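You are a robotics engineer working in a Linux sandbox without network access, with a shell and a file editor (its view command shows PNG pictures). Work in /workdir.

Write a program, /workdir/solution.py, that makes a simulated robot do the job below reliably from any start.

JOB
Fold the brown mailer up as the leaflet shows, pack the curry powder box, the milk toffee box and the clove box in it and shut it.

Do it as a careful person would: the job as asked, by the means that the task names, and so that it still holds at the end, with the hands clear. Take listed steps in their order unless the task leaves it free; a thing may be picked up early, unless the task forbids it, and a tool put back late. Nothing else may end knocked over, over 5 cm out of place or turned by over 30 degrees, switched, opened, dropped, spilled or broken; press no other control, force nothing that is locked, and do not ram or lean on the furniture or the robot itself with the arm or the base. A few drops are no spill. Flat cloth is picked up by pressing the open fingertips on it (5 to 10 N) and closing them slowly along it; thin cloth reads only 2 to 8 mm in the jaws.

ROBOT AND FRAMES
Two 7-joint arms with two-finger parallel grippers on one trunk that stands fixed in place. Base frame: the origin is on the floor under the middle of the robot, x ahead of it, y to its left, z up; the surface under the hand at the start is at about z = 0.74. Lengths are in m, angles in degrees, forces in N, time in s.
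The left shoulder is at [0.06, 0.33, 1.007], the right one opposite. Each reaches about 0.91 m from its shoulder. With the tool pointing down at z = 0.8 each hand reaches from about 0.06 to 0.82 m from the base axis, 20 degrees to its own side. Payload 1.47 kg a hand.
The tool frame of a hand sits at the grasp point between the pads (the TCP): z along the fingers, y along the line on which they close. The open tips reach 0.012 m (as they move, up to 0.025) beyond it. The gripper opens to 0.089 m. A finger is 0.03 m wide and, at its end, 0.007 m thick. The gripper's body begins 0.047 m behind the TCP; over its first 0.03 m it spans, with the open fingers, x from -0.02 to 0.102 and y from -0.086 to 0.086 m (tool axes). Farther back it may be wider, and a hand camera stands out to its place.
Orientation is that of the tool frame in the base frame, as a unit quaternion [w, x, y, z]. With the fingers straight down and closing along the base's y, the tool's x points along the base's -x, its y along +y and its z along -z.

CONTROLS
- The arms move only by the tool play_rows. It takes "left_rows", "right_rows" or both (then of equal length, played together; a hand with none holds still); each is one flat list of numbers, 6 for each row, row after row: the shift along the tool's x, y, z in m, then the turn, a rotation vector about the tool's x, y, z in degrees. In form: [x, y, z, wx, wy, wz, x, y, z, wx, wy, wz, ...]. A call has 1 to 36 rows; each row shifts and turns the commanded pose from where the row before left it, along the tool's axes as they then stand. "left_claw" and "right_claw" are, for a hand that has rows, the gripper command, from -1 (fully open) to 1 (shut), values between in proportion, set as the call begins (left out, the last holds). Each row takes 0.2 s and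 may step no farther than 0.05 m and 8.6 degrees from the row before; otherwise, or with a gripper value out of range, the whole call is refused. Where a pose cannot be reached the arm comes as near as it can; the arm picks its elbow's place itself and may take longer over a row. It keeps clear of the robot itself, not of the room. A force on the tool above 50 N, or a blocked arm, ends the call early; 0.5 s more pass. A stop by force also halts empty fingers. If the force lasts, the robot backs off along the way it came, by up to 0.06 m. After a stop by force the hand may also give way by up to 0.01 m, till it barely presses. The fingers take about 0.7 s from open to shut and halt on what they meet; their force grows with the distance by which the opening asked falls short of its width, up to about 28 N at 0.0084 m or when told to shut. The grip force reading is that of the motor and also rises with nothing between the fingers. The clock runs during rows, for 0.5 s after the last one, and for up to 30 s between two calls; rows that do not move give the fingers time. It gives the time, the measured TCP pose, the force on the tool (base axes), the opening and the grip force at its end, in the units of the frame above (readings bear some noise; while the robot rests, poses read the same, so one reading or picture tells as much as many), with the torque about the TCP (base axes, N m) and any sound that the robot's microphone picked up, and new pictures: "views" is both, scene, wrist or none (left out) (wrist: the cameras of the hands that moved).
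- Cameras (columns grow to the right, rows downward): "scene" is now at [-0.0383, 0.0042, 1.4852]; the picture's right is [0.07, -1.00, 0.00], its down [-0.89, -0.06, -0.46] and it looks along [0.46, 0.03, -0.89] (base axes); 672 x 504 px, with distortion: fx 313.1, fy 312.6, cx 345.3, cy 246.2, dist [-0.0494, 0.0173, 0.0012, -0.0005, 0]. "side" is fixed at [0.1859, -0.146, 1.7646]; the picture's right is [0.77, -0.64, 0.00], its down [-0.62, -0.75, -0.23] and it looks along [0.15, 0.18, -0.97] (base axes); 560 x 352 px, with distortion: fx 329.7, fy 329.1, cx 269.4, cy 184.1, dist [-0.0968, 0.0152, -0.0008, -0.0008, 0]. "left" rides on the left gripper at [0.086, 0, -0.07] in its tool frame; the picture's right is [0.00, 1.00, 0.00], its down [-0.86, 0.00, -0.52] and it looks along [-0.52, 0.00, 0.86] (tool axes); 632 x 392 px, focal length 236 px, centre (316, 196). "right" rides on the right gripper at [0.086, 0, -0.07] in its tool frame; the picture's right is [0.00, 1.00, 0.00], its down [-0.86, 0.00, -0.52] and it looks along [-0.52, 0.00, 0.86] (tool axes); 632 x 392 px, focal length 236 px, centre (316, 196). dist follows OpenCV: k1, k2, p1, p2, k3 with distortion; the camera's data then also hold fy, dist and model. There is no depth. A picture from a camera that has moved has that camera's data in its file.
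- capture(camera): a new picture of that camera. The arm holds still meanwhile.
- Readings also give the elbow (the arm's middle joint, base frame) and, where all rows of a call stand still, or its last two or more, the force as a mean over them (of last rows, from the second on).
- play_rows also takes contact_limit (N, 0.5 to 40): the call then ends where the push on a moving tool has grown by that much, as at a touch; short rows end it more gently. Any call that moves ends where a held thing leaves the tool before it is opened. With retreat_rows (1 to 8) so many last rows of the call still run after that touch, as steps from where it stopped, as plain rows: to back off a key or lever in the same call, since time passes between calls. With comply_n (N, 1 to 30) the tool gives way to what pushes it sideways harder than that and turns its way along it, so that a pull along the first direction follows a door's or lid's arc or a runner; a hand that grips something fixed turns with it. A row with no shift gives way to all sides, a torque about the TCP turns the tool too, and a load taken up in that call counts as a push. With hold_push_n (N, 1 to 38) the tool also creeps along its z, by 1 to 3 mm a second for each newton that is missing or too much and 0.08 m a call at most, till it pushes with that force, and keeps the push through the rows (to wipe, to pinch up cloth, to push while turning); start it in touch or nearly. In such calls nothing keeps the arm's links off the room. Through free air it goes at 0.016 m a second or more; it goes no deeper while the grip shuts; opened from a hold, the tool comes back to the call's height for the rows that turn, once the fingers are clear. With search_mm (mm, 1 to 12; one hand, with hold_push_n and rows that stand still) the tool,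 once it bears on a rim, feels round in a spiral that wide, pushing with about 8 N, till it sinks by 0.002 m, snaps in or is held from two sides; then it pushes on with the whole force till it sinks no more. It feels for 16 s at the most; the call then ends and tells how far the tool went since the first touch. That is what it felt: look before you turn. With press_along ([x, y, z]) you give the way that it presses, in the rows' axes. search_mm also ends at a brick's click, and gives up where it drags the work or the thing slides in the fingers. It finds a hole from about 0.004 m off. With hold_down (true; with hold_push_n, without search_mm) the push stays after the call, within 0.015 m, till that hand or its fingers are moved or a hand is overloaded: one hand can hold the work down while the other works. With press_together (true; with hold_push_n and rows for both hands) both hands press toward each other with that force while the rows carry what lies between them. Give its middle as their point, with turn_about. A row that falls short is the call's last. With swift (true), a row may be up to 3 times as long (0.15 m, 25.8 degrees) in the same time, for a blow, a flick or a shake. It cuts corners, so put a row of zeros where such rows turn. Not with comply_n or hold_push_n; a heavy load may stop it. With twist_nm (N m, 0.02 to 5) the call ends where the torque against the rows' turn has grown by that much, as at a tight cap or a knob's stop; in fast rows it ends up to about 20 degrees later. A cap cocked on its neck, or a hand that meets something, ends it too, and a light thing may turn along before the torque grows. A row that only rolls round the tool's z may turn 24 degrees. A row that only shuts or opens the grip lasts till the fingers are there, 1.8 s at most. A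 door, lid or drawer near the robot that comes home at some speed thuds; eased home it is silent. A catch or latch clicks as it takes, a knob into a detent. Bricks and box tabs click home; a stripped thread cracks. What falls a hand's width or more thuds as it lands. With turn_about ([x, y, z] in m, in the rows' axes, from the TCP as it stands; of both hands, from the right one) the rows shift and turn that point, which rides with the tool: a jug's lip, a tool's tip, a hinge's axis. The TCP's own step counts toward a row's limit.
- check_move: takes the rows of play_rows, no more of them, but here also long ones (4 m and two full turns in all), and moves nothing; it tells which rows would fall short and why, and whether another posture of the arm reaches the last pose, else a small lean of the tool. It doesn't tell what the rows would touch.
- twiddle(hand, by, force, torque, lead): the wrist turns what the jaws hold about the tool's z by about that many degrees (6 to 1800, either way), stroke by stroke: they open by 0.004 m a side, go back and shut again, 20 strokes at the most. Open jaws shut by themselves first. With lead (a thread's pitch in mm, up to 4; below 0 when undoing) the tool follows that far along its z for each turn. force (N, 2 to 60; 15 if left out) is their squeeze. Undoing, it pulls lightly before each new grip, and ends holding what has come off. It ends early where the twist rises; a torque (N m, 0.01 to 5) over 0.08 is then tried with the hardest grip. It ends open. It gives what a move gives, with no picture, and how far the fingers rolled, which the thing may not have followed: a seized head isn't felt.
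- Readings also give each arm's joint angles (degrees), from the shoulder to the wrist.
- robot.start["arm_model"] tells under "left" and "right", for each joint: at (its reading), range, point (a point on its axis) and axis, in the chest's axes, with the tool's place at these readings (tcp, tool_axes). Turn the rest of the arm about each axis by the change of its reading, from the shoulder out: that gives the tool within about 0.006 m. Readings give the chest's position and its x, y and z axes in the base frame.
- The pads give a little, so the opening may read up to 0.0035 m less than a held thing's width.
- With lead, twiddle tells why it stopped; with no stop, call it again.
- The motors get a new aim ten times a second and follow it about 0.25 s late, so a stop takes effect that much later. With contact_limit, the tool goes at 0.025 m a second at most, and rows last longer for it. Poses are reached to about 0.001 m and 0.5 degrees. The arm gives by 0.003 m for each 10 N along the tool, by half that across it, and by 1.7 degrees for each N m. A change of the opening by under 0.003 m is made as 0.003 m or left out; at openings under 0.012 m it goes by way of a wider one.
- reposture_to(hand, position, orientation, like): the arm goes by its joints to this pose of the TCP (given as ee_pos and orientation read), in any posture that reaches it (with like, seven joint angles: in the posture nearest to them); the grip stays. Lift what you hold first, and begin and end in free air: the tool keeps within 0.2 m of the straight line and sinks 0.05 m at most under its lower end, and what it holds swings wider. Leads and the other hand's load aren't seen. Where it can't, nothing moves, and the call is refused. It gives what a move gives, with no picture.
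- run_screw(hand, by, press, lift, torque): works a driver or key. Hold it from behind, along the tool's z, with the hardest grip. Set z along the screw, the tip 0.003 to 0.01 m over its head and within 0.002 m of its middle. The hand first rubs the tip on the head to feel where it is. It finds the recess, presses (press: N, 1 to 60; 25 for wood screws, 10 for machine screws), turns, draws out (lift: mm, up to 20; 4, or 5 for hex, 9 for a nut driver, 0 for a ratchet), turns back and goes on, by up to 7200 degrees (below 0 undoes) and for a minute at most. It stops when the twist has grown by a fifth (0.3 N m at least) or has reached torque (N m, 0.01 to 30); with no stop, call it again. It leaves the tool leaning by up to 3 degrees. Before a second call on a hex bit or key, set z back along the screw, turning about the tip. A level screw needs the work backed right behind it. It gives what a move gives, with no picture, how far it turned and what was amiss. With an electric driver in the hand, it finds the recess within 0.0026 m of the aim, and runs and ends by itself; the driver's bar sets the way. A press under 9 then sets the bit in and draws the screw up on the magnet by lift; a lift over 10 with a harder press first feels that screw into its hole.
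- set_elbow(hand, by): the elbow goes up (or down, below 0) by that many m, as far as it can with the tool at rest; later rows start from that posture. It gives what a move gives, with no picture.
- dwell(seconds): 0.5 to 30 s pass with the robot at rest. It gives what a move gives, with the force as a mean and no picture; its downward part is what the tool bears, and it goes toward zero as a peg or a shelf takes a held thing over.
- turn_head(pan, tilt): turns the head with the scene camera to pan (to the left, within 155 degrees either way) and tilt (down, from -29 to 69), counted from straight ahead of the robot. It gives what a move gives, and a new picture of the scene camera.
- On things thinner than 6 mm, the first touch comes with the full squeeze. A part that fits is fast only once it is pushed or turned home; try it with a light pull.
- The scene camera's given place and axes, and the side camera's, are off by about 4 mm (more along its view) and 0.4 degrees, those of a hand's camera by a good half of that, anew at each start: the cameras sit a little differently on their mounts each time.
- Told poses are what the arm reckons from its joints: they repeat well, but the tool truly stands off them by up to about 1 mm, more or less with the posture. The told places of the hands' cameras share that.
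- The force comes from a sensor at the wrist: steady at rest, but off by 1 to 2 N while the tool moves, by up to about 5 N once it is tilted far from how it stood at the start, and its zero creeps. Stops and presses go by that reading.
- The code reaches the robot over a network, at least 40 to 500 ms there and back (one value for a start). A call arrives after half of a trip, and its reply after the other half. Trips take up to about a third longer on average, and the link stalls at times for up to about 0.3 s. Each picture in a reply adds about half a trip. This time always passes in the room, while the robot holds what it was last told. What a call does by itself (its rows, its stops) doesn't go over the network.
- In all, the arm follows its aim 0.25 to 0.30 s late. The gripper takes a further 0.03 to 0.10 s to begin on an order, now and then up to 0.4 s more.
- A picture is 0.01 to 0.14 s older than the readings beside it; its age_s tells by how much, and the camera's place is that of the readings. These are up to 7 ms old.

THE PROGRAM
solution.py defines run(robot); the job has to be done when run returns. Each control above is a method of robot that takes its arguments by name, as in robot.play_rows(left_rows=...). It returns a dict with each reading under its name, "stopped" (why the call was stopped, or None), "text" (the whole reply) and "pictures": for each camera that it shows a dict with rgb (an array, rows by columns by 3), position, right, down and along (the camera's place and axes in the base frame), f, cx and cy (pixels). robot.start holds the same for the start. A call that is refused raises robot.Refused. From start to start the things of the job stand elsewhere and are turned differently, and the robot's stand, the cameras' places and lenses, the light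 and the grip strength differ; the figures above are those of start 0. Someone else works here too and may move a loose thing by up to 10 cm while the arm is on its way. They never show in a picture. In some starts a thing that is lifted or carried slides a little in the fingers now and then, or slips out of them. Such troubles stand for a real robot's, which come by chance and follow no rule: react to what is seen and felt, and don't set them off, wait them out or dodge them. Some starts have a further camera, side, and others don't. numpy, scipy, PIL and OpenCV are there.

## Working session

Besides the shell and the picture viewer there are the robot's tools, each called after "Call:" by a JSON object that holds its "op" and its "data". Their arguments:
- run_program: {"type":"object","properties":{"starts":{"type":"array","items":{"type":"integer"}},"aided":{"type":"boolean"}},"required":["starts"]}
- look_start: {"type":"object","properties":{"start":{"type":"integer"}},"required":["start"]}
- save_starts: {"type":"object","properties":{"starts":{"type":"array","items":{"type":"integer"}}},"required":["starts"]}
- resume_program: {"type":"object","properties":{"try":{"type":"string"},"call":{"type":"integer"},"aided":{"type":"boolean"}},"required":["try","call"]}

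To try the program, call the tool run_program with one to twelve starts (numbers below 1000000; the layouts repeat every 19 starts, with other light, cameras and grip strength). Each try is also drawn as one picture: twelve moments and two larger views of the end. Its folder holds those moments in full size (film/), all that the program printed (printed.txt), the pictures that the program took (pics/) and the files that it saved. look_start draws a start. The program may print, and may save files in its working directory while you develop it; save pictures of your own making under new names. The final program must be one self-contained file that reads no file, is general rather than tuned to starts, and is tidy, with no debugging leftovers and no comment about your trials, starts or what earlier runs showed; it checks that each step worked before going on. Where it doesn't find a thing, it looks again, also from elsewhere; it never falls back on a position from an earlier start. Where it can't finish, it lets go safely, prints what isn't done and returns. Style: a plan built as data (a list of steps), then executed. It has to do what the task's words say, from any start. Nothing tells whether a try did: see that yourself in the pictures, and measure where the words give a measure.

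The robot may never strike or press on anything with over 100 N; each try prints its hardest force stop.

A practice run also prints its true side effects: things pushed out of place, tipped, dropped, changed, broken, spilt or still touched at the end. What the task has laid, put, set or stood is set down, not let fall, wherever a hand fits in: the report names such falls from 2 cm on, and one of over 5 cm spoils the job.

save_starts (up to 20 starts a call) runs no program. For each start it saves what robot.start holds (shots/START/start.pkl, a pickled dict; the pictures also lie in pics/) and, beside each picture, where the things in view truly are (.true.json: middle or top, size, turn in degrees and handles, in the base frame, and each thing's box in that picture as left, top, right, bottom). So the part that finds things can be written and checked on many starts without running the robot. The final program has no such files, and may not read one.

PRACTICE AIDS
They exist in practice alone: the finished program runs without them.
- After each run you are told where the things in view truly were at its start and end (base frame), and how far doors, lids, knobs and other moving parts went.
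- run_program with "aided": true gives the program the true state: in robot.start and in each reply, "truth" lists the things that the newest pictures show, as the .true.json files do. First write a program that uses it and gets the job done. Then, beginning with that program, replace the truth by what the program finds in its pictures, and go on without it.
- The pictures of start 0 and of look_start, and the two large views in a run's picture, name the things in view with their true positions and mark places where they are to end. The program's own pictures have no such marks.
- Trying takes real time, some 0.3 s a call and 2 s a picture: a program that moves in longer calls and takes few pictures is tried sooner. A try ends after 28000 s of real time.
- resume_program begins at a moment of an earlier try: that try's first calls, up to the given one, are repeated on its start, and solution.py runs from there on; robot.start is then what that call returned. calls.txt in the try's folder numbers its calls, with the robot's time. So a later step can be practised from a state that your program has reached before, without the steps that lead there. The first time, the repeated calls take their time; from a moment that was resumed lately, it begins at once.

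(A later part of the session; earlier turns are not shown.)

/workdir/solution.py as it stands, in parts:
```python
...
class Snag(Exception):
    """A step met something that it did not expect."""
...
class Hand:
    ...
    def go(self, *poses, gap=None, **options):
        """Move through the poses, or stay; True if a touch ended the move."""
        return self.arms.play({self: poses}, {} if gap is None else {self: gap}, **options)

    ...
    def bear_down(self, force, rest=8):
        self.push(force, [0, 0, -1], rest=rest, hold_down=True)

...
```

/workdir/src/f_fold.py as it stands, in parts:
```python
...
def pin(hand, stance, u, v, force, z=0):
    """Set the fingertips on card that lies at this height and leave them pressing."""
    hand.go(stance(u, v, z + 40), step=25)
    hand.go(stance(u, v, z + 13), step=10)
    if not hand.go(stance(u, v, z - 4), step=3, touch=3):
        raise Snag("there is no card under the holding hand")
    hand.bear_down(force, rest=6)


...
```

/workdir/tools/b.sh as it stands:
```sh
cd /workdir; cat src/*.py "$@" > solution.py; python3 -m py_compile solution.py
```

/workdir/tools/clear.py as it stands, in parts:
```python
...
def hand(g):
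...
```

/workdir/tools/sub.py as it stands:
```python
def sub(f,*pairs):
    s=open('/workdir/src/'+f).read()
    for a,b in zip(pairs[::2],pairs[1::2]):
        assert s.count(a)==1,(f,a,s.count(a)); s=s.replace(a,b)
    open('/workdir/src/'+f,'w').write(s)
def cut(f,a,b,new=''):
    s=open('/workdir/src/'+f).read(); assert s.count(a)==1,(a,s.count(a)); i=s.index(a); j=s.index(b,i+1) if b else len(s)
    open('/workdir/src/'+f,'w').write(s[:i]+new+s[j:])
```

```bash
cd /workdir; cat src/e_job.py src/h_check.py src/i_plan.py
```

```text
# ---------------------------------------------------------------- what is known of the job, and looking

WORK_AREA = np.array([400.0, 100, 740])
CARD = 2.9
HIGH = 270


class Job:
    def __init__(self, robot):
        self.robot, self.arms = robot, Arms(robot)
        self.hands = self.arms.hands
        self.left, self.right = self.hands[LEFT], self.hands[RIGHT]
        self.head, self.mailer = Camera(), Body(mailer_panels(), CARD, WORK_AREA[2])
        self.table, self.boxes, self.packed, self.lost = None, {}, [], False

    @property
    def frame(self):
        return self.mailer.frame

    def note(self, folds):
        self.mailer = self.mailer.changed(folds)

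    def view(self, hand):
        return View(self.robot.capture(camera=hand.name)["pictures"][hand.name], hand.camera, self.frame.origin)

    def head_views(self):
        """Pictures from the head: as it stands, then turned to and fro."""
        yield View(self.robot.capture(camera="scene")["pictures"]["scene"], self.head, WORK_AREA)
        for pan, tilt in ((10, 60), (35, 58), (-20, 58), (10, 45)):
            yield View(self.robot.turn_head(pan=pan, tilt=tilt)["pictures"]["scene"], self.head, WORK_AREA)

    def perch_pose(self, hand, height=200):
        """Where a hand waits and looks from: beside the tray, clear of the lid and of the other hand."""
        return Stance(hand, self.frame, -180 * hand.side - self.frame.yaw)(-20, 150 * hand.side, height)

    def aside_pose(self, hand, beyond=0):
        return Stance(hand, Frame(*self.frame.origin, 0), -180 * hand.side)(0, (270 + beyond) * hand.side, 320)

    def perch(self, hand, *by_way_of, height=200):
        """Take a hand that is clear of the work to its perch, turning it only once it is up there."""
        goal, last = self.perch_pose(hand, height), by_way_of[-1] if by_way_of else hand.aim
        if not (by_way_of or hand.gap or hand.strayed()) and np.linalg.norm(goal - last) < 8:
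            return
        hand.go(*by_way_of, np.array([*goal[:2], max(goal[2], last[2]), last[3], 0, 0]), gap=0, exact=False)
        if hand.strayed():
            hand.go(np.array([*self.aside_pose(hand)[:3], *hand.aim[3:]]), exact=False)
            hand.reposture(self.aside_pose(hand))
        if np.linalg.norm(goal - hand.aim) > 3:
            hand.go(goal, exact=False)

    def let_go(self):
        """Free both hands from whatever they are at: back along the fingers, then up above everything."""
        self.lost = True
        for hand in sorted(self.hands.values(), key=lambda each: np.linalg.norm(each.reading("contact_force"))):
            hand.resync()
            if hand.tip(self.frame)[2] < 235:
                gripping = hand.opening() > hand.gap + 0.8
                hand.release(min(hand.opening() + 16 * gripping, 88))
                back = hand.aim - [*(70 * attitude(*hand.aim[3:])[:, 2]), 0, 0, 0]
                hand.go(back, step=10, exact=False)
                hand.rise(max(HIGH - hand.tip(self.frame)[2], 8))
            self.perch(hand, height=HIGH)

    def stand_aside(self, *hands, beyond=0):
        goals = {hand: self.aside_pose(hand, beyond) for hand in hands or self.hands.values()}
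        self.arms.play({hand: [np.array([*hand.aim[:2], goal[2], *hand.aim[3:]]), goal]
                        for hand, goal in goals.items()}, exact=False)

    def search(self, middle, span, yaws):
        """Find the mailer roughly, from the head."""
        best = (0.35, None)
        for view in self.head_views():
            best = max(best, search(self.mailer, view, middle, span, yaws), key=lambda trial: trial[0])
            if best[0] > 0.6:
                break
        if best[1] is None:
            raise Snag("the mailer is not to be seen")
        self.mailer = best[1]

    def fitted(self, view, mailer, doubtful):
        unsure = mailer.above(75) + mailer.family(doubtful)
        spread = {"x": 10, "y": 10, "yaw": 4} | {name: 4 for name in mailer.above(10) if name not in unsure}
        return fit(mailer, [view], spread, leave_out=unsure)

    def locate(self, hand, doubtful=()):
        """Find the mailer exactly from where a hand is now. Gives the view, and how far off the mailer was."""
        view, before = self.view(hand), self.mailer.place
        found = self.fitted(view, self.mailer, doubtful)
        if found.support < 0.7:
            rough = search(self.mailer, view, self.frame.origin, 130, self.frame.yaw + np.arange(-40, 41, 4))[1]
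            found = max(found, self.fitted(view, rough, doubtful), key=lambda trial: trial.support)
        if found.support < 0.5 or max(found.doubt["x"], found.doubt["y"]) > 3.5:
            raise Snag("the mailer does not look as it should")
        self.mailer = self.mailer.moved(found.body.place)
        return view, np.linalg.norm((self.mailer.place - before) * [1, 1, 2])

    def look(self, hand, height=200, doubtful=()):
        """Find the mailer from the hand's perch; failing that from higher up, and then from the head."""
        failures = 0
        for _ in range(6):
            high = self.lost
            self.perch(hand, height=HIGH if high else height)
            try:
                view, off = self.locate(hand, doubtful)
                self.lost = False
                if off < 25 and (failures or not high):
                    return view
            except Snag:
                failures, self.lost = failures + 1, True
                if failures == 2:
                    self.stand_aside()
                    self.search(self.frame.origin, 220, self.frame.yaw + np.arange(-60, 61, 5))
        raise Snag("the mailer does not look as it should")

    def confirm(self, hand):
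        """Find the mailer once a hand is committed to it; a jump means that the hand stands wrong."""
        view, off = self.locate(hand)
        if off > 15:
            raise Snag("the mailer has moved")
        return view

    def gauge(self, views, choices):
        """Note the choice of folds that explains the card in the views best; it takes clear signs to beat the first."""
        scores = np.zeros(len(choices))
        for view in views:
            masks = np.array([view.silhouette(self.mailer.changed(folds)) for folds in choices])
            change = masks - masks[0]
            scores += np.sum(change * (view.card - 0.5 * view.lit) - 0.1 * abs(change), (1, 2))
        scores[0] += 25
        self.note(choices[scores.argmax()])

    def update_boxes(self, view):
        """Note where this view shows the boxes that are still to be packed, and give their names."""
        found = {}
        for name in BOXES.keys() - self.packed:
            middle = self.boxes[name].frame.origin if name in self.boxes else self.frame.origin
            found[name] = find_box(name, view, self.mailer, middle, 150 if name in self.boxes else 550)
        self.boxes |= {name: box for name, box in found.items() if box}
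        return [name for name, box in found.items() if box]

    def seek_box(self, name):
        """Find a box afresh: from the right hand's perch, then from elsewhere."""
        if name in self.update_boxes(self.look(self.right)):
            return
        self.boxes.pop(name, None)
        for hand, azimuth, u, v in ((self.right, 90, 40, -230), (self.right, 0, 60, -280), (self.right, 150, -40, -330),
                                    (self.right, 0, 100, -120), (self.left, -90, 0, 170)):
            hand.go(self.perch_pose(hand, HIGH), Stance(hand, self.frame, azimuth)(u, v, HIGH), gap=88.9, exact=False)
            seen = self.update_boxes(self.view(hand))
            self.perch(hand)
            if name in seen:
                return
        raise Snag(f"the {name} is not to be seen")


def survey(job):
    """Find the blank, feel the table's height, true up the hands' cameras on the blank and map the table."""
    job.search(WORK_AREA, 320, range(-180, 180, 5))
    job.stand_aside()
    job.look(job.left)
    probe = Stance(job.left, job.frame, -180 - job.frame.yaw)
    job.left.go(probe(20, 40, 200), probe(20, 40, 45))
    if not job.left.go(probe(20, 40, -30), step=3, touch=2):
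        raise Snag("no table was felt under the blank")
    job.note({"z": job.frame.origin[2] + job.left.tip(job.frame)[2] - CARD + 0.2})
    job.left.rise(200)
    level, views = Frame(*job.frame.to_base([60, 0, 0]), 0), []
    for side, hand in job.hands.items():
        shots, across = [], 40 if side == LEFT else -110
        for azimuth, ahead, height in ((180, -60, 300), (90, 0, 250), (0, 30, 220)):
            hand.go(Stance(hand, level, -azimuth * side)(ahead, across, height), gap=88.9, rest=1, exact=False)
            shots.append(job.view(hand))
        hand.go(Stance(hand, level, -180 * side)(-60, 270 * side, 320), gap=0, exact=False)
        found = fit(job.mailer, shots, {"x": 20, "y": 20, "yaw": 5}, camera=hand.camera)
        if found.support < 0.8:
            hand.camera.mount = np.zeros(6)
            raise Snag("the views of the blank do not agree")
        job.mailer, views = found.body, views + shots
    for view in views:
        job.update_boxes(view)
    job.table = Table(views, job.mailer, job.boxes.values())


# ---------------------------------------------------------------- checks

def survey_made(job):
    return job.table is not None


def angles_from(name, usual):
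    return [{name: angle} for angle in (usual, *range(0, 96, 5))]


def front_wall_stands(job):
    job.note({"front wall": 84})
    job.gauge([job.look(job.right, doubtful=["front wall"])], angles_from("front wall", 84))
    return job.mailer.state["front wall"] >= 65


def back_wall_stands(job):
    job.note({"back wall": 78})
    job.gauge([job.look(job.right, doubtful=["back wall"])], angles_from("back wall", 78))
    return job.mailer.state["back wall"] >= 70


def ears_in(job, side):
    hand = job.hands[side]
    ears = [f"{hand.name} {end} ear" for end in ("back", "front")]
    job.note(dict.fromkeys(ears, 80))
    job.gauge([job.look(hand, doubtful=ears)], angles_from("back wall", job.mailer.state["back wall"]))
    hand.go(Stance(hand, job.frame, -90 * side)(0, 156 * side, 150), gap=88.9, rest=1)
    view = job.view(hand)
    job.perch(hand)
    for ear in ears:
        job.gauge([view], angles_from(ear, 80))
    return all(job.mailer.state[ear] >= EAR_IN for ear in ears)


def side_wall_locked(job, side):
    """A side wall stays upright only when its tabs are in the floor."""
    hand = job.hands[side]
    parts = [f"{hand.name} {part}" for part in ("wall", "ridge", "lining")]
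    choices = [(90, 90, 90)] + [(wall, *curl) for wall in range(0, 76, 5) for curl in ((0, 0), (40, 15), (50, 55))]
    job.note(dict.fromkeys(parts, 90))
    job.gauge([job.look(hand, doubtful=parts)], [dict(zip(parts, angles)) for angles in choices])
    if job.mailer.state[parts[0]] < 90:
        return False
    job.note({f"{hand.name} back ear": 90, f"{hand.name} front ear": 90, "front wall": 89, "back wall": 89})
    return True


def box_inside(job, name):
    hand = job.right
    job.look(hand)
    hand.go(Stance(hand, job.frame, 180)(0, -150, 200), Stance(hand, job.frame, 180, (-16, 0))(5, 0, 170), gap=88.9)
    view = job.view(hand)
    job.perch(hand)
    pixels = view.project(job.frame.to_base([(u, v, 20) for u in range(-54, 55, 2) for v in range(-86, 87, 2)]))
    colours = np.column_stack([sample(view.warmth, pixels), sample(view.green, pixels)])
    alike = np.all(colours == np.clip(colours, *BOXES[name].shaded), 1) & (sample(view.light, pixels) > -2.2)
    if 4 * alike.sum() > 400:
        job.packed.append(name)
    return name in job.packed


def lid_part_folded(job, name, usual, least):
    job.note({name: usual})
    views = [job.look(hand, HIGH, doubtful=[name]) for hand in job.hands.values()]
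    job.gauge(views, angles_from(name, usual))
    return job.mailer.state[name] >= least


def lid_shut(job):
    choices = [dict.fromkeys(job.mailer.family(["lid"]), 90)]
    choices += [{"lid": lid, "flap": flap} for lid in range(0, 84, 3) for flap in (50, 62, 74)]
    job.perch(job.right, height=HIGH)
    job.gauge([job.view(job.right)], choices)
    job.gauge([job.look(hand, HIGH, doubtful=["lid"]) for hand in job.hands.values()], choices)
    return job.mailer.state["lid"] == 90


# ---------------------------------------------------------------- the plan

def on_right(zones):
    return [Zone(zone.u, (-zone.v[1], -zone.v[0]), zone.height) for zone in zones]


EAR_ZONES = [Zone((-110, 110), (92, 205), 3), Zone((-130, 125), (92, 245), 35), Zone((-170, 155), (92, 272), 65),
             Zone((-110, 150), (250, 298), 100)]
WALL_ZONES = [Zone((-42, 42), (220, 265), 3), Zone((-82, 82), (200, 280), 35), Zone((-60, 60), (220, 345), 65),
              Zone((-50, 50), (345, 382), 100)]
WING_ZONES = [Zone((-90, 125), (96, 260), 100), Zone((0, 145), (260, 355), 150)]
GRIP_REACH = [Reach(LEFT, -10, 92, 250, 600)]
BACK_WALL_ROOM = Needs(75, [Zone((281, 320), (-75, 5), 3), Zone((250, 335), (-115, 45), 35),
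                            Zone((281, 365), (-100, 30), 100), Zone((-75, 55), (-250, -224), 35),
                            Zone((-32, 12), (-300, -250), 35)],
                       [Reach(LEFT, -20, 150, 170, 600), Reach(LEFT, 314, -35, 0, 678)])
RIGHT_EAR_ROOM = Needs(90, on_right(EAR_ZONES), [Reach(LEFT, -20, 150, 230, 600), Reach(RIGHT, -57, -200, 355, 600)])
LEFT_EAR_ROOM = Needs(90, EAR_ZONES, [Reach(LEFT, -87, 220, 232, 600), Reach(LEFT, -87, 150, 228, 600)])
LEFT_WALL_ROOM = Needs(90, WALL_ZONES + [Zone((120, 225), (-200, -20), 150)],
                       GRIP_REACH + [Reach(LEFT, 0, 160, 250, 600), Reach(RIGHT, 165, -55, 0, 725)])
RIGHT_WALL_ROOM = Needs(90, on_right(WALL_ZONES), GRIP_REACH + [Reach(RIGHT, 0, -224, 382, 600)])
PACKING_ROOM = Needs(90, [Zone((-100, 150), (-170, -92), 3)], GRIP_REACH)
LID_ROOM = Needs(90, WING_ZONES + on_right(WING_ZONES) + [Zone((57, 230), (-100, 20), 150)],
                 GRIP_REACH + [Reach(LEFT, -65, 100, 275, 600), Reach(RIGHT, 52, -35, 0, 635)])

# The room that a step needs is made first. `elbows` names the postures of the left and the right arm.
# `act` and `check` are a function with its arguments after the job.
Step = namedtuple("Step", "name room elbows act check")
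PLAN = [
    Step("find the blank and the boxes", None, (), (survey,), (survey_made,)),
    Step("raise the front wall", None, ("up", "in"), (raise_front_wall,), (front_wall_stands,)),
    Step("raise the back wall", BACK_WALL_ROOM, ("up", "in"), (raise_back_wall,), (back_wall_stands,)),
    Step("fold the right ears in", RIGHT_EAR_ROOM, ("out", "in"), (fold_ears, RIGHT), (ears_in, RIGHT)),
    Step("fold the left ears in", LEFT_EAR_ROOM, ("out", "in"), (fold_ears, LEFT), (ears_in, LEFT)),
    Step("fold and lock the left wall", LEFT_WALL_ROOM, ("out", "in"), (fold_left_wall,), (side_wall_locked, LEFT)),
    Step("fold and lock the right wall", RIGHT_WALL_ROOM, ("out", "in"), (fold_right_wall,), (side_wall_locked, RIGHT)),
    *(Step(f"pack the {name}", PACKING_ROOM, ("out", "out"), (pack, name, v), (box_inside, name))
      for name, v in zip(BOXES, (54, -54, 0))),
    *(Step(f"fold the {name} wing in", LID_ROOM, ("out", "out"), (fold_wing, side),
           (lid_part_folded, f"{name} wing", 90, 85)) for side, name in SIDE_NAME.items()),
    Step("fold the flap", LID_ROOM, ("out", "out"), (fold_flap,), (lid_part_folded, "flap", 64, 50)),
    Step("shut the lid", None, ("out", "out"), (shut_lid,), (lid_shut,)),
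]
TRIES = 5


def attempt(job, what, function, *arguments):
    """Gives what the function gives; after a snag it frees the hands and gives None."""
    troubles = (Snag, job.robot.Refused)
    try:
        return function(job, *arguments)
    except troubles as trouble:
        print(f"{what}: {trouble}")
    for _ in range(TRIES):
        try:
            return job.let_go()
        except troubles as trouble:
            print(f"letting go: {trouble}")


def carry_out(job, step):
    """Try a step until its check holds. Once it has failed twice, it is tried with the mailer in another place."""
    for hand, elbow in zip((job.left, job.right), step.elbows):
        hand.posture = POSTURES[hand.side][elbow]
    failed_at = []
    for _ in range(TRIES):
        if step.room:
            attempt(job, f"making room to {step.name}", make_room, step.room, failed_at[1:])
        attempt(job, step.name, *step.act)
        verdicts = (attempt(job, f"checking after: {step.name}", *step.check) for _ in range(2))
        if next((verdict for verdict in verdicts if verdict is not None), False):
            return True
        failed_at.append(job.mailer.place)
    return False


def run(robot):
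    job = Job(robot)
    for index, step in enumerate(PLAN):
        if not carry_out(job, step):
            print("Not done:", "; ".join(later.name for later in PLAN[index:]))
            return
    print("The mailer is folded, packed and shut.")
```

```bash
cd /workdir; cat src/g_shut.py
```

```text
# ---------------------------------------------------------------- packing and shutting

# Balls (x, y, z, radius) in tool axes, from between the tips, that fill the half-open hand above its fingers.
HAND_BALLS = np.array([(0, -56, -64, 22), (0, 56, -64, 22), (0, -36, -90, 34), (0, 36, -90, 34), (-44, 0, -126, 24),
                       (86, 0, -96, 30), (45, 0, -105, 20), (0, 0, -140, 50), (0, 0, -200, 45)])
# How a box is taken: the hand's azimuth, its offset along the box toward the camera's side, and the opening.
Grasp = namedtuple("Grasp", "azimuth offset gap")
BOX_LEAN = 16


def box_size(box):
    return np.array([*(2 * np.max(box.panels["box"].outline, 0)), box.thickness])


def over_box(job, box, hold, z):
    return Stance(job.right, Frame(*box.frame.origin, hold.azimuth), 0, (BOX_LEAN, 0),
                  gap=box_size(box)[1])(hold.offset, 0, z)


def choose_grasp(job, name, least=-90, most=200):
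    """Between these azimuths, the grasp that keeps the fingers off the other boxes and the hand off the mailer."""
    box, card = job.boxes[name], job.mailer.rim_points(slice(None), 0)

    def cost(hold):
        pose = over_box(job, box, hold, 9)
        axes = attitude(*pose[3:])
        tips = pose[:3] + finger_reach(hold.gap) * axes[:, 2]
        balls = tips + HAND_BALLS[:, :3] @ axes.T
        fingers = tips + [(x, side * (hold.gap / 2 + y), 0) for x in range(-18, 19, 6) for y in (0, 11)
                          for side in (-1, 1)] @ axes.T
        rooms = [np.min(np.linalg.norm(card[:, None] - balls, axis=2) - HAND_BALLS[:, 3]) - 8]
        rooms += [np.max(abs(other.frame.from_base(fingers)[:, :2]) - box_size(other)[:2] / 2, 1).min()
                  for other in job.boxes.values() if other is not box]
        return (np.sum(np.maximum(7 - np.array(rooms), 0) ** 2) + 0.3 * abs(hold.offset)
                + (box_size(box)[1] - hold.gap) + abs(hold.azimuth - 120) / 30)

    azimuths = least + (box.frame.yaw - least) % 180 + np.array([0, 180])
    return min((Grasp(azimuth, offset, box_size(box)[1] + slack) for azimuth in azimuths if azimuth <= most
                for offset in range(-18, 25, 6) for slack in (20, 14, 9)), key=cost)


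def pick_up(job, name):
    """Come down over a box, looking at it on the way, and shut the fingers on it."""
    hand = job.right
    job.seek_box(name)
    hold = choose_grasp(job, name)
    hand.go(Stance(hand, job.frame, hold.azimuth - job.frame.yaw)(-20, -250, 200), exact=False)
    for _ in range(4):
        box = job.boxes[name]
        hand.go(over_box(job, box, hold, 160), gap=88.9)
        job.update_boxes(job.view(hand))
        hand.go(over_box(job, job.boxes[name], hold, 60), gap=hold.gap)
        box, seen = job.boxes[name], find_box(name, job.view(hand), job.mailer, box.frame.origin, 150)
        if seen is None:
            job.perch(hand, over_box(job, box, hold, 200))
            job.seek_box(name)
        else:
            job.boxes[name] = seen
            turned = abs(wrapped(seen.frame.yaw - hold.azimuth, 180))
            if np.linalg.norm(seen.place[:2] - box.place[:2]) < 12 and turned < 20:
                break
        hold = choose_grasp(job, name)
    else:
        raise Snag(f"the {name} does not stay in sight")
    box, hold = seen, choose_grasp(job, name, hold.azimuth - 90, hold.azimuth + 90)
    hand.go(over_box(job, box, hold, 36), gap=hold.gap, step=15, rest=1)
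    hand.go(over_box(job, box, hold, 9), step=5, guard=4)
    grasp(hand, box_size(box)[1] - 4, box_size(box)[1] + 3)
    return box, hold


def pack(job, name, v):
    """Set a box into the tray lengthwise from front to back, and push it aside to v."""
    hand, inner = job.right, np.clip(v, -36, 36)
    job.perch(job.left)
    box, hold = pick_up(job, name)
    length, width, _ = box_size(box)
    middle = np.clip(hold.offset, length / 2 - 40, 48 - length / 2)

    def put(across, z, azimuth=180, u=middle - hold.offset):
        return Stance(hand, job.frame, azimuth, about_z(azimuth)[:2, 0] * BOX_LEAN, gap=width)(u, across, z)

    def lower():
        """Go down until the box touches, and give the height of the fingertips."""
        hand.go(hand.shifted(job.frame, 0, 0, 5 - hand.tip(job.frame)[2]), step=3, touch=2, carrying=True, exact=False)
        return hand.tip(job.frame)[2]

    del job.boxes[name]
    taken, beside = hold.azimuth - job.frame.yaw, job.frame.from_base(box.frame.origin)
    way = [over_box(job, box, hold, 40), put(min(beside[1], -250), 40, taken, beside[0]),
           put(-250 - 65 * (taken < 150), 40, taken, -20), put(-250 - 65 * (taken < 150), 40, u=-20), put(-200, 84)]
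    hand.go(way[0], step=15, carrying=True)
    hand.go(*way[1:], step=25, carrying=True)
    try:
        job.locate(job.left)
        hand.go(put(-200, 84), put(inner, 84), step=25, carrying=True)
        hand.go(put(inner, 40), step=5, guard=4, carrying=True)
        if lower() > 27:
            raise Snag(f"the {name} does not go down into the tray")
    except Snag:
        if hand.opening() > width - 6:
            hand.go(hand.shifted(job.frame, 0, 0, 90 - hand.tip(job.frame)[2]), *reversed(way), step=20, carrying=True)
            lower()
            hand.release(width + 6)
        raise
    if hand.tip(job.frame)[2] > 15:
        hand.push(9, [0, 0, -1], rest=8)
    hand.release(width + 6)
    hand.go(put(inner, 50), step=15)
    if v != inner:
        behind = np.sign(v) * (width / 2 + 13)
        hand.go(put(inner - 1.2 * behind, 45), gap=0, rest=2)
        hand.go(put(inner - 1.2 * behind, 13), step=5, guard=4)
        hand.go(put(v - behind, 13), step=4)
        hand.go(put(v - 1.2 * behind, 13), put(0, 50), step=15)
    job.perch(hand, put(0, 130))


def fold_wing(job, side):
    """Fold a wing of the lid in, while the other hand steadies the lid by its flap."""
    holder, hand = job.hands[-side], job.hands[side]
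    job.look(holder)
    job.perch(hand)
    clamp = Stance(holder, job.frame, -90)
    holder.go(clamp(-20, 150 * holder.side, 260), clamp(48, 35 * holder.side, 260), gap=64)
    holder.go(clamp(48, 35 * holder.side, 195), step=10)
    grasp(holder, 1, 6, clamp(56, 35 * holder.side, 195))
    holder.bear_down(5, rest=6)
    job.confirm(hand)
    stance = Stance(hand, job.frame, -180 * side, (0, 55 * side))
    corners = FINGER @ attitude(-180 * side, 0, 55 * side).T

    def against(angle, away=0):
        along, normal = np.array([-sin(angle), side * cos(angle), 0]), np.array([cos(angle), side * sin(angle), 0])
        corner = np.array([np.interp(angle, [60, 120], [-15, 15]), -4 * side, 0])
        out = np.interp(angle, [0, 60, 90, 105], [30, 36, 40, 38])
        return stance(*[56, 84.4 * side, 128] + along * (out - corner @ along)
                      + normal * (1.5 + away - (corners @ normal).min()))

    hand.go(stance(0, 200 * side, 230, lean=(0, 30 * side)), stance(60, 180 * side, 230))
    hand.keep_elbow(lowest=0.08)
    hand.go(stance(85, 180 * side, 160))
    hand.go(against(0, 12), step=10)
    hand.go(*map(against, (0, 15, 30, 45, 60, 75, 90, 105, 120, 135, 146, 157)), step=6, rest=2)
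    job.arms.dwell(5)
    hand.go(*map(against, (146, 135, 120, 105, 90)), against(75, 8), step=8)
    job.perch(hand, hand.shifted(job.frame, -10, 60 * side, 40))
    holder.release(40)
    holder.rise(65)
    job.perch(holder)


def lid_point(lid, along, out):
    """The point (u, z) that lies out from the lid's middle plane, when it has turned this far from upright."""
    return np.array([57 - along * sin(lid) + out * cos(lid), 62.4 + along * cos(lid) + out * sin(lid)])


def flap_point(lid, flap, along, out):
    return lid_point(lid, 109.6, 0) + lid_point(lid + flap, along, out) - lid_point(0, 0, 0)


def fold_flap(job):
    """Kink the flap at its crease, then press it well past square."""
    holder, hand = job.right, job.left
    job.look(holder)
    job.perch(hand)
    grip_side_wall(job, RIGHT, -30, 28, -14)
    holder.bear_down(15, rest=10)
    job.confirm(hand)

    def clamp(angle, along):
        u, z = flap_point(0, angle, along, 0)
        return Stance(hand, job.frame, -90, (-angle, 0))(u, 45, z)

    def press(angle, along=54, above=0):
        u, z = flap_point(2, angle, along, 1.5)
        return Stance(hand, job.frame, -180, (0, 10), (0 if along == 54 else -15, 6.5, 0))(u, 35, z + above)

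    hand.go(Stance(hand, job.frame, -90)(-20, 150, 270), clamp(0, 100), gap=50)
    if job.mailer.state["flap"] < 20:
        hand.go(clamp(0, 22.5), step=10)
        grasp(hand, 1, 6)
        hand.go(*(clamp(angle, 22.5) for angle in (10, 20, 30, 40, 50)), turn=5, rest=3)
        job.arms.dwell(3)
        hand.go(clamp(40, 22.5), clamp(27, 22.5), turn=5)
        hand.go(gap=30, rest=3)
        hand.resync()
        hand.go(clamp(27, 90), step=15)
    hand.go(press(25, above=50), gap=0)
    hand.go(press(25, above=3), step=15)
    hand.go(*map(press, (35, 50, 60, 70, 80, 90)), press(100, 40), press(110, 40), step=5, rest=2)
    job.arms.dwell(4)
    hand.go(press(95, 40), press(80), press(65), press(60, above=50), step=8)
    job.perch(hand)
    let_go_of_wall(holder)
    job.perch(holder)


def shut_lid(job):
    """Turn the lid down, pinch its flap well under it with two fingertips and take it inside the front wall."""
    holder, hand, v, pinching, inside = job.right, job.left, 30, 52, 71
    job.look(holder)
    job.perch(hand)
    on_ridge = Stance(holder, job.frame, -90, (0, -28), (-7, 0, 0), gap=60)
    holder.swing_round(on_ridge(-20, -160, 200, lean=(0, 0)))
    holder.go(on_ridge(-10, -115, 140), gap=60)
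    pin(holder, on_ridge, -10, -97.3, 20, z=62)
    job.confirm(hand)
    stance, start, bent = Stance(hand, job.frame, -90), job.mailer.state["lid"], job.mailer.state["flap"]

    def span(lid, flap):
        """The opening and the lean with which one fingertip lies on the flap and the other on the lid."""
        slant = min(lid, np.interp(flap, [94, 122], [pinching, 42]))
        return (30 * sin(flap) + 1.5) / cos(slant), slant - lid

    def on_flap(lid, flap, gap, away=0):
        u, z = flap_point(lid, flap, 30, 1.5 + away)
        return stance(u, v, z, lean=(span(lid, flap)[1], 0), at=(0, gap / 2, 0), gap=gap)

    def on_lid(lid, lean):
        u, z = lid_point(lid, 69, 1.5)
        return stance(u, v, z, lean=(lean, 0), at=(0, -23, 0), gap=46)

    hand.go(stance(-20, 150, 250), on_flap(start, bent, 44) + [0, 0, 60, 0, 0, 0], gap=44)
    hand.go(on_flap(start, bent, 44, 12), step=10)
    hand.go(*(on_flap(start + 3, flap, 44) for flap in np.linspace(bent, 94, 4)), step=5, rest=2)
    strokes = [[(lid, 94) for lid in lids] for lids in np.array_split(np.linspace(start + 3, pinching, 11)[1:], 5)]
    strokes += [[(pinching, flap)] for flap in (103, 112, 122)] + [[(lid, 122) for lid in (58, 64, inside)]]
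    for stroke in strokes:
        gap = span(*stroke[-1])[0]
        hand.go(*(on_flap(lid, flap, gap) for lid, flap in stroke), gap=gap, step=5, turn=4, rest=2)
    hand.go(on_lid(inside + 2, -15), gap=46, step=5, turn=4, rest=2)
    hand.go(on_lid(inside + 2, 0), on_lid(77, 4), on_lid(88, 8), step=4, turn=4, rest=2)
    hand.push(12, [0, 0, -1], rest=15)
    job.arms.dwell(5)
    hand.go(hand.shifted(job.frame, 0, 0, 14), step=2, rest=2)
    hand.rise(120)
    job.perch(hand)
    holder.rise(110)
    job.perch(holder)
```

```bash
cd /workdir; cp -r src keep/src_069; python3 - <<'EOF'
exec(open('tools/sub.py').read())
sub('f_fold.py','''        raise Snag("there is no card under the holding hand")
    hand.bear_down(force, rest=6)''','''        raise Snag("there is no card under the holding hand")
    hand.go(hand.aim - [0, 0, 0.15 * force, 0, 0, 0], step=2, rest=1, exact=False)
    hand.bear_down(force, rest=6)''',
'''    """Set the fingertips on card that lies at this height and leave them pressing."""''',
'''    """Set the fingertips on card that lies at this height, ease into the push and leave them pressing."""''')
EOF
sh tools/b.sh; python3 tools/lint.py; wc solution.py; grep -n "truth\|hook\|pickle\|open(" solution.py; head -30 solution.py; cp solution.py keep/solution_070.py; cp -r src keep/src_070
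```

```text
unused def run
unused in __init__ {'image'}
[] 0 1707
 1706  9721 80543 solution.py
"""Fold a card mailer, pack three small boxes in it and shut it.

Lengths are in mm and angles in degrees. The mailer's frame lies under the middle of its floor:
u points to the lid, v to the left and z up from the table. A side is +1 (left) or -1 (right).
"""
import contextlib
import copy
from collections import namedtuple

import cv2
import numpy as np
from scipy import ndimage
from scipy.spatial.transform import Rotation

LEFT, RIGHT = 1, -1
SIDE_NAME = {LEFT: "left", RIGHT: "right"}


class Snag(Exception):
    """A step met something that it did not expect."""


# ---------------------------------------------------------------- geometry

def sin(angle):
    return np.sin(np.radians(angle))


def cos(angle):
    return np.cos(np.radians(angle))
```

Call:
{"op": "run_program", "data": {"starts": [190,191,192,193,194,195,196,197,198,199,200,201]}}

```text
start 190: the program ran to its end; ended at 1297 s after 651 calls; force stops 0; side effects: none; picture: runs/070_start190/film.png
truly, at the start (base frame, m): brown mailer middle [0.329, 0.158, 0.741], turned -57.0 degrees; curry powder box middle [0.385, -0.202, 0.75], turned 142.0 degrees; brown mailer inside top [0.332, 0.16, 0.743], turned -57.0 degrees; milk toffee box middle [0.482, -0.196, 0.749], turned 102.0 degrees; clove box middle [0.242, -0.149, 0.749], turned -91.0 degrees; cup lid middle [0.567, -0.35, 0.746], turned 90.0 degrees; brown mailer right back ear middle [0.465, 0.106, 0.741], turned to 0.0 degrees (shut 90.0, open 0.0); cup lid middle [0.485, -0.372, 0.746], turned 90.0 degrees; brown mailer back wall middle [0.402, 0.205, 0.741], turned to -0.0 degrees (shut 90.0, open 0.0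); brown mailer right lid wing middle [0.532, 0.162, 0.741], turned to 0.0 degrees (shut 90.0, open 0.0); brown mailer right outer wall middle [0.398, 0.052, 0.741], turned to -0.0 degrees (shut 90.0, open 0.0); brown mailer lid middle [0.473, 0.252, 0.741], turned to -0.0 degrees (shut 90.0, open 0.0); brown mailer right wall top middle [0.416, 0.023, 0.741], turned to 0.0 degrees (shut 90.0, open 0.0); cup lid middle [0.481, -0.454, 0.746], turned 90.0 degrees; brown mailer right inner wall middle [0.434, -0.005, 0.741], turned to 0.0 degrees (shut 90.0, open 0.0); box cover middle [0.65, -0.502, 0.767], turned 90.0 degrees
truly, at the end (base frame, m): brown mailer middle [0.389, 0.115, 0.741], turned -78.0 degrees; curry powder box middle [0.379, 0.17, 0.753], turned -169.0 degrees; brown mailer inside top [0.393, 0.116, 0.743], turned -78.0 degrees; milk toffee box middle [0.398, 0.065, 0.752], turned -168.0 degrees; clove box middle [0.39, 0.116, 0.752], turned 12.0 degrees; brown mailer right wall top middle [0.408, 0.025, 0.803], turned to 82.2 degrees (shut 90.0, open 0.0); brown mailer left wall top middle [0.37, 0.206, 0.803], turned to 85.1 degrees (shut 90.0, open 0.0); brown mailer right lid wing middle [0.407, 0.033, 0.778], turned to 90.4 degrees (shut 90.0, open 0.0); brown mailer left lid wing middle [0.372, 0.199, 0.778], turned to 89.0 degrees (shut 90.0, open 0.0); brown mailer right outer wall middle [0.409, 0.021, 0.772], turned to 89.6 degrees (shut 90.0, open 0.0); brown mailer right inner wall middle [0.408, 0.028, 0.773], turned to 97.1 degrees (shut 90.0, open 0.0); brown mailer left outer wall middle [0.369, 0.209, 0.772], turned to 89.6 degrees (shut 90.0, open 0.0); brown mailer right front ear middle [0.377, 0.018, 0.771], turned to 89.5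 degrees (shut 90.0, open 0.0); brown mailer left inner wall middle [0.371, 0.202, 0.773], turned to 94.2 degrees (shut 90.0, open 0.0); brown mailer left front ear middle [0.339, 0.199, 0.771], turned to 89.5 degrees (shut 90.0, open 0.0); brown mailer right back ear middle [0.439, 0.031, 0.77], turned to 89.5 degrees (shut 90.0, open 0.0)
truly, parts that move: brown mailer right back ear turns from 90 (shut) to 0 (open) degrees: 0 at the start, -22.5 to 131.9 on the way, 89.5 at the end; brown mailer back wall turns from 90 (shut) to 0 (open) degrees: -0 at the start, -0 to 146.3 on the way, 91.1 at the end; brown mailer right lid wing turns from 90 (shut) to 0 (open) degrees: 0 at the start, 0 to 154.6 on the way, 90.4 at the end; brown mailer right outer wall turns from 90 (shut) to 0 (open) degrees: -0 at the start, -2.1 to 90.4 on the way, 89.6 at the end; brown mailer lid turns from 90 (shut) to 0 (open) degrees: -0 at the start, -1 to 91.4 on the way, 91.2 at the end; brown mailer right wall top turns from 90 (shut) to 0 (open) degrees: 0 at the start, -1.1 to 98.6 on the way, 82.2 at the end; brown mailer right inner wall turns from 90 (shut) to 0 (open) degrees: 0 at the start, 0 to 108.8 on the way, 97.1 at the end; brown mailer left lid wing turns from 90 (shut) to 0 (open) degrees: 0 at the start, 0 to 150.4 on the way, 89 at the end
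The mailer is folded, packed and shut.

start 191: the program ran to its end; ended at 1538 s after 699 calls; force stops 0; side effects: none; picture: runs/070_start191/film.png
truly, at the start (base frame, m): brown mailer middle [0.395, 0.163, 0.741], turned -125.0 degrees; curry powder box middle [0.577, -0.196, 0.75], turned -175.0 degrees; brown mailer inside top [0.398, 0.161, 0.743], turned -125.0 degrees; milk toffee box middle [0.464, -0.135, 0.749], turned 69.0 degrees; clove box middle [0.366, -0.2, 0.749], turned 35.0 degrees; brown mailer back wall middle [0.467, 0.113, 0.741], turned to -0.0 degrees (shut 90.0, open 0.0); brown mailer left outer wall middle [0.467, 0.267, 0.741], turned to -0.0 degrees (shut 90.0, open 0.0); brown mailer front wall middle [0.324, 0.212, 0.741], turned to 0.0 degrees (shut 90.0, open 0.0); brown mailer left back ear middle [0.532, 0.211, 0.741], turned to 0.0 degrees (shut 90.0, open 0.0); brown mailer left wall top middle [0.486, 0.295, 0.741], turned to 0.0 degrees (shut 90.0, open 0.0); brown mailer left front ear middle [0.391, 0.308, 0.741], turned to -0.0 degrees (shut 90.0, open 0.0); brown mailer right outer wall middle [0.323, 0.059, 0.741], turned to -0.0 degrees (shut 90.0, open 0.0); brown mailer lid middle [0.537, 0.065, 0.741], turned to -0.0 degrees (shut 90.0, open 0.0); brown mailer left inner wall middle [0.505, 0.322, 0.741], turned to 0.0 degrees (shut 90.0, open 0.0); brown mailer right back ear middle [0.399, 0.018, 0.741], turned to 0.0 degrees (shut 90.0, open 0.0); brown mailer left lid wing middle [0.598, 0.153, 0.741], turned to 0.0 degrees (shut 90.0, open 0.0)
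truly, at the end (base frame, m): brown mailer middle [0.383, 0.119, 0.741], turned -82.0 degrees; curry powder box middle [0.379, 0.175, 0.753], turned -173.0 degrees; brown mailer inside top [0.387, 0.12, 0.743], turned -82.0 degrees; milk toffee box middle [0.393, 0.069, 0.752], turned -170.0 degrees; clove box middle [0.385, 0.12, 0.752], turned -171.0 degrees; brown mailer left wall top middle [0.37, 0.211, 0.803], turned to 86.8 degrees (shut 90.0, open 0.0); brown mailer right wall top middle [0.396, 0.027, 0.803], turned to 82.9 degrees (shut 90.0, open 0.0); brown mailer left lid wing middle [0.372, 0.203, 0.778], turned to 90.4 degrees (shut 90.0, open 0.0); brown mailer right lid wing middle [0.396, 0.036, 0.778], turned to 91.7 degrees (shut 90.0, open 0.0); brown mailer left outer wall middle [0.37, 0.214, 0.772], turned to 89.6 degrees (shut 90.0, open 0.0); brown mailer left inner wall middle [0.371, 0.207, 0.773], turned to 92.5 degrees (shut 90.0, open 0.0); brown mailer left front ear middle [0.339, 0.206, 0.771], turned to 89.5 degrees (shut 90.0, open 0.0); brown mailer right outer wall middle [0.397, 0.024, 0.772], turned to 89.6 degrees (shut 90.0, open 0.0); brown mailer right inner wall middle [0.396, 0.031, 0.773], turned to 96.4 degrees (shut 90.0, open 0.0); brown mailer right front ear middle [0.365, 0.023, 0.771], turned to 89.5 degrees (shut 90.0, open 0.0); brown mailer right back ear middle [0.427, 0.032, 0.77], turned to 89.5 degrees (shut 90.0, open 0.0)
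truly, parts that move: brown mailer back wall turns from 90 (shut) to 0 (open) degrees: -0 at the start, -0 to 147.1 on the way, 91.2 at the end; brown mailer left outer wall turns from 90 (shut) to 0 (open) degrees: -0 at the start, -0 to 90.4 on the way, 89.6 at the end; brown mailer front wall turns from 90 (shut) to 0 (open) degrees: 0 at the start, 0 to 143.6 on the way, 89.2 at the end; brown mailer left back ear turns from 90 (shut) to 0 (open) degrees: 0 at the start, -24.8 to 134 on the way, 89.5 at the end; brown mailer left wall top turns from 90 (shut) to 0 (open) degrees: 0 at the start, 0 to 99.2 on the way, 86.8 at the end; brown mailer left front ear turns from 90 (shut) to 0 (open) degrees: -0 at the start, -19.9 to 139.7 on the way, 89.5 at the end; brown mailer right outer wall turns from 90 (shut) to 0 (open) degrees: -0 at the start, -2.6 to 90.4 on the way, 89.6 at the end; brown mailer lid turns from 90 (shut) to 0 (open) degrees: -0 at the start, -2 to 91.2 on the way, 91.1 at the end
pack the curry powder box: stopped in row 3 (right hand): the force on the tool changed by as much as was asked; the commanded pose now lies on the row's line, as far along as the tool got
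checking after: pack the curry powder box: the right hand did not get where it was sent
The mailer is folded, packed and shut.

start 192: the program ran to its end; ended at 1385 s after 667 calls; force stops 0; side effects: none; picture: runs/070_start192/film.png
truly, at the start (base frame, m): brown mailer middle [0.31, 0.188, 0.741], turned -72.0 degrees; curry powder box middle [0.281, -0.125, 0.75], turned -23.0 degrees; brown mailer inside top [0.314, 0.189, 0.743], turned -72.0 degrees; milk toffee box middle [0.381, -0.119, 0.749], turned -111.0 degrees; clove box middle [0.472, -0.105, 0.749], turned 95.0 degrees; cup lid middle [0.567, -0.3, 0.746], turned 90.0 degrees; cup lid middle [0.485, -0.322, 0.746], turned 90.0 degrees; cup lid middle [0.481, -0.404, 0.746], turned 90.0 degrees; box cover middle [0.65, -0.452, 0.767], turned 90.0 degrees; cup lid middle [0.485, -0.485, 0.746], turned 90.0 degrees; brown mailer left lid wing middle [0.44, 0.344, 0.741], turned to 0.0 degrees (shut 90.0, open 0.0); brown mailer lid middle [0.473, 0.243, 0.741], turned to -0.0 degrees (shut 90.0, open 0.0); brown mailer left back ear middle [0.354, 0.326, 0.741], turned to 0.0 degrees (shut 90.0, open 0.0); brown mailer back wall middle [0.392, 0.216, 0.741], turned to -0.0 degrees (shut 90.0, open 0.0); brown mailer tuck flap middle [0.551, 0.268, 0.741], turned to -0.0 degrees (shut 90.0, open 0.0); press spindle middle [0.495, 0.505, 0.789], turned 0.0 degrees
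truly, at the end (base frame, m): brown mailer middle [0.398, 0.172, 0.741], turned -90.0 degrees; curry powder box middle [0.399, 0.228, 0.753], turned 0.0 degrees; brown mailer inside top [0.402, 0.172, 0.743], turned -90.0 degrees; milk toffee box middle [0.399, 0.115, 0.752], turned 1.0 degrees; clove box middle [0.397, 0.171, 0.752], turned -179.0 degrees; brown mailer right wall top middle [0.399, 0.079, 0.803], turned to 82.7 degrees (shut 90.0, open 0.0); brown mailer left wall top middle [0.397, 0.264, 0.803], turned to 86.4 degrees (shut 90.0, open 0.0); brown mailer right lid wing middle [0.399, 0.087, 0.778], turned to 89.0 degrees (shut 90.0, open 0.0); brown mailer left lid wing middle [0.398, 0.256, 0.778], turned to 89.0 degrees (shut 90.0, open 0.0); brown mailer right outer wall middle [0.399, 0.076, 0.772], turned to 89.6 degrees (shut 90.0, open 0.0); brown mailer right inner wall middle [0.399, 0.083, 0.773], turned to 96.6 degrees (shut 90.0, open 0.0); brown mailer left outer wall middle [0.397, 0.268, 0.772], turned to 89.6 degrees (shut 90.0, open 0.0); brown mailer right front ear middle [0.367, 0.079, 0.771], turned to 89.5 degrees (shut 90.0, open 0.0); brown mailer left inner wall middle [0.397, 0.26, 0.773], turned to 93.0 degrees (shut 90.0, open 0.0); brown mailer left front ear middle [0.365, 0.264, 0.771], turned to 89.5 degrees (shut 90.0, open 0.0); brown mailer right back ear middle [0.43, 0.079, 0.77], turned to 89.5 degrees (shut 90.0, open 0.0)
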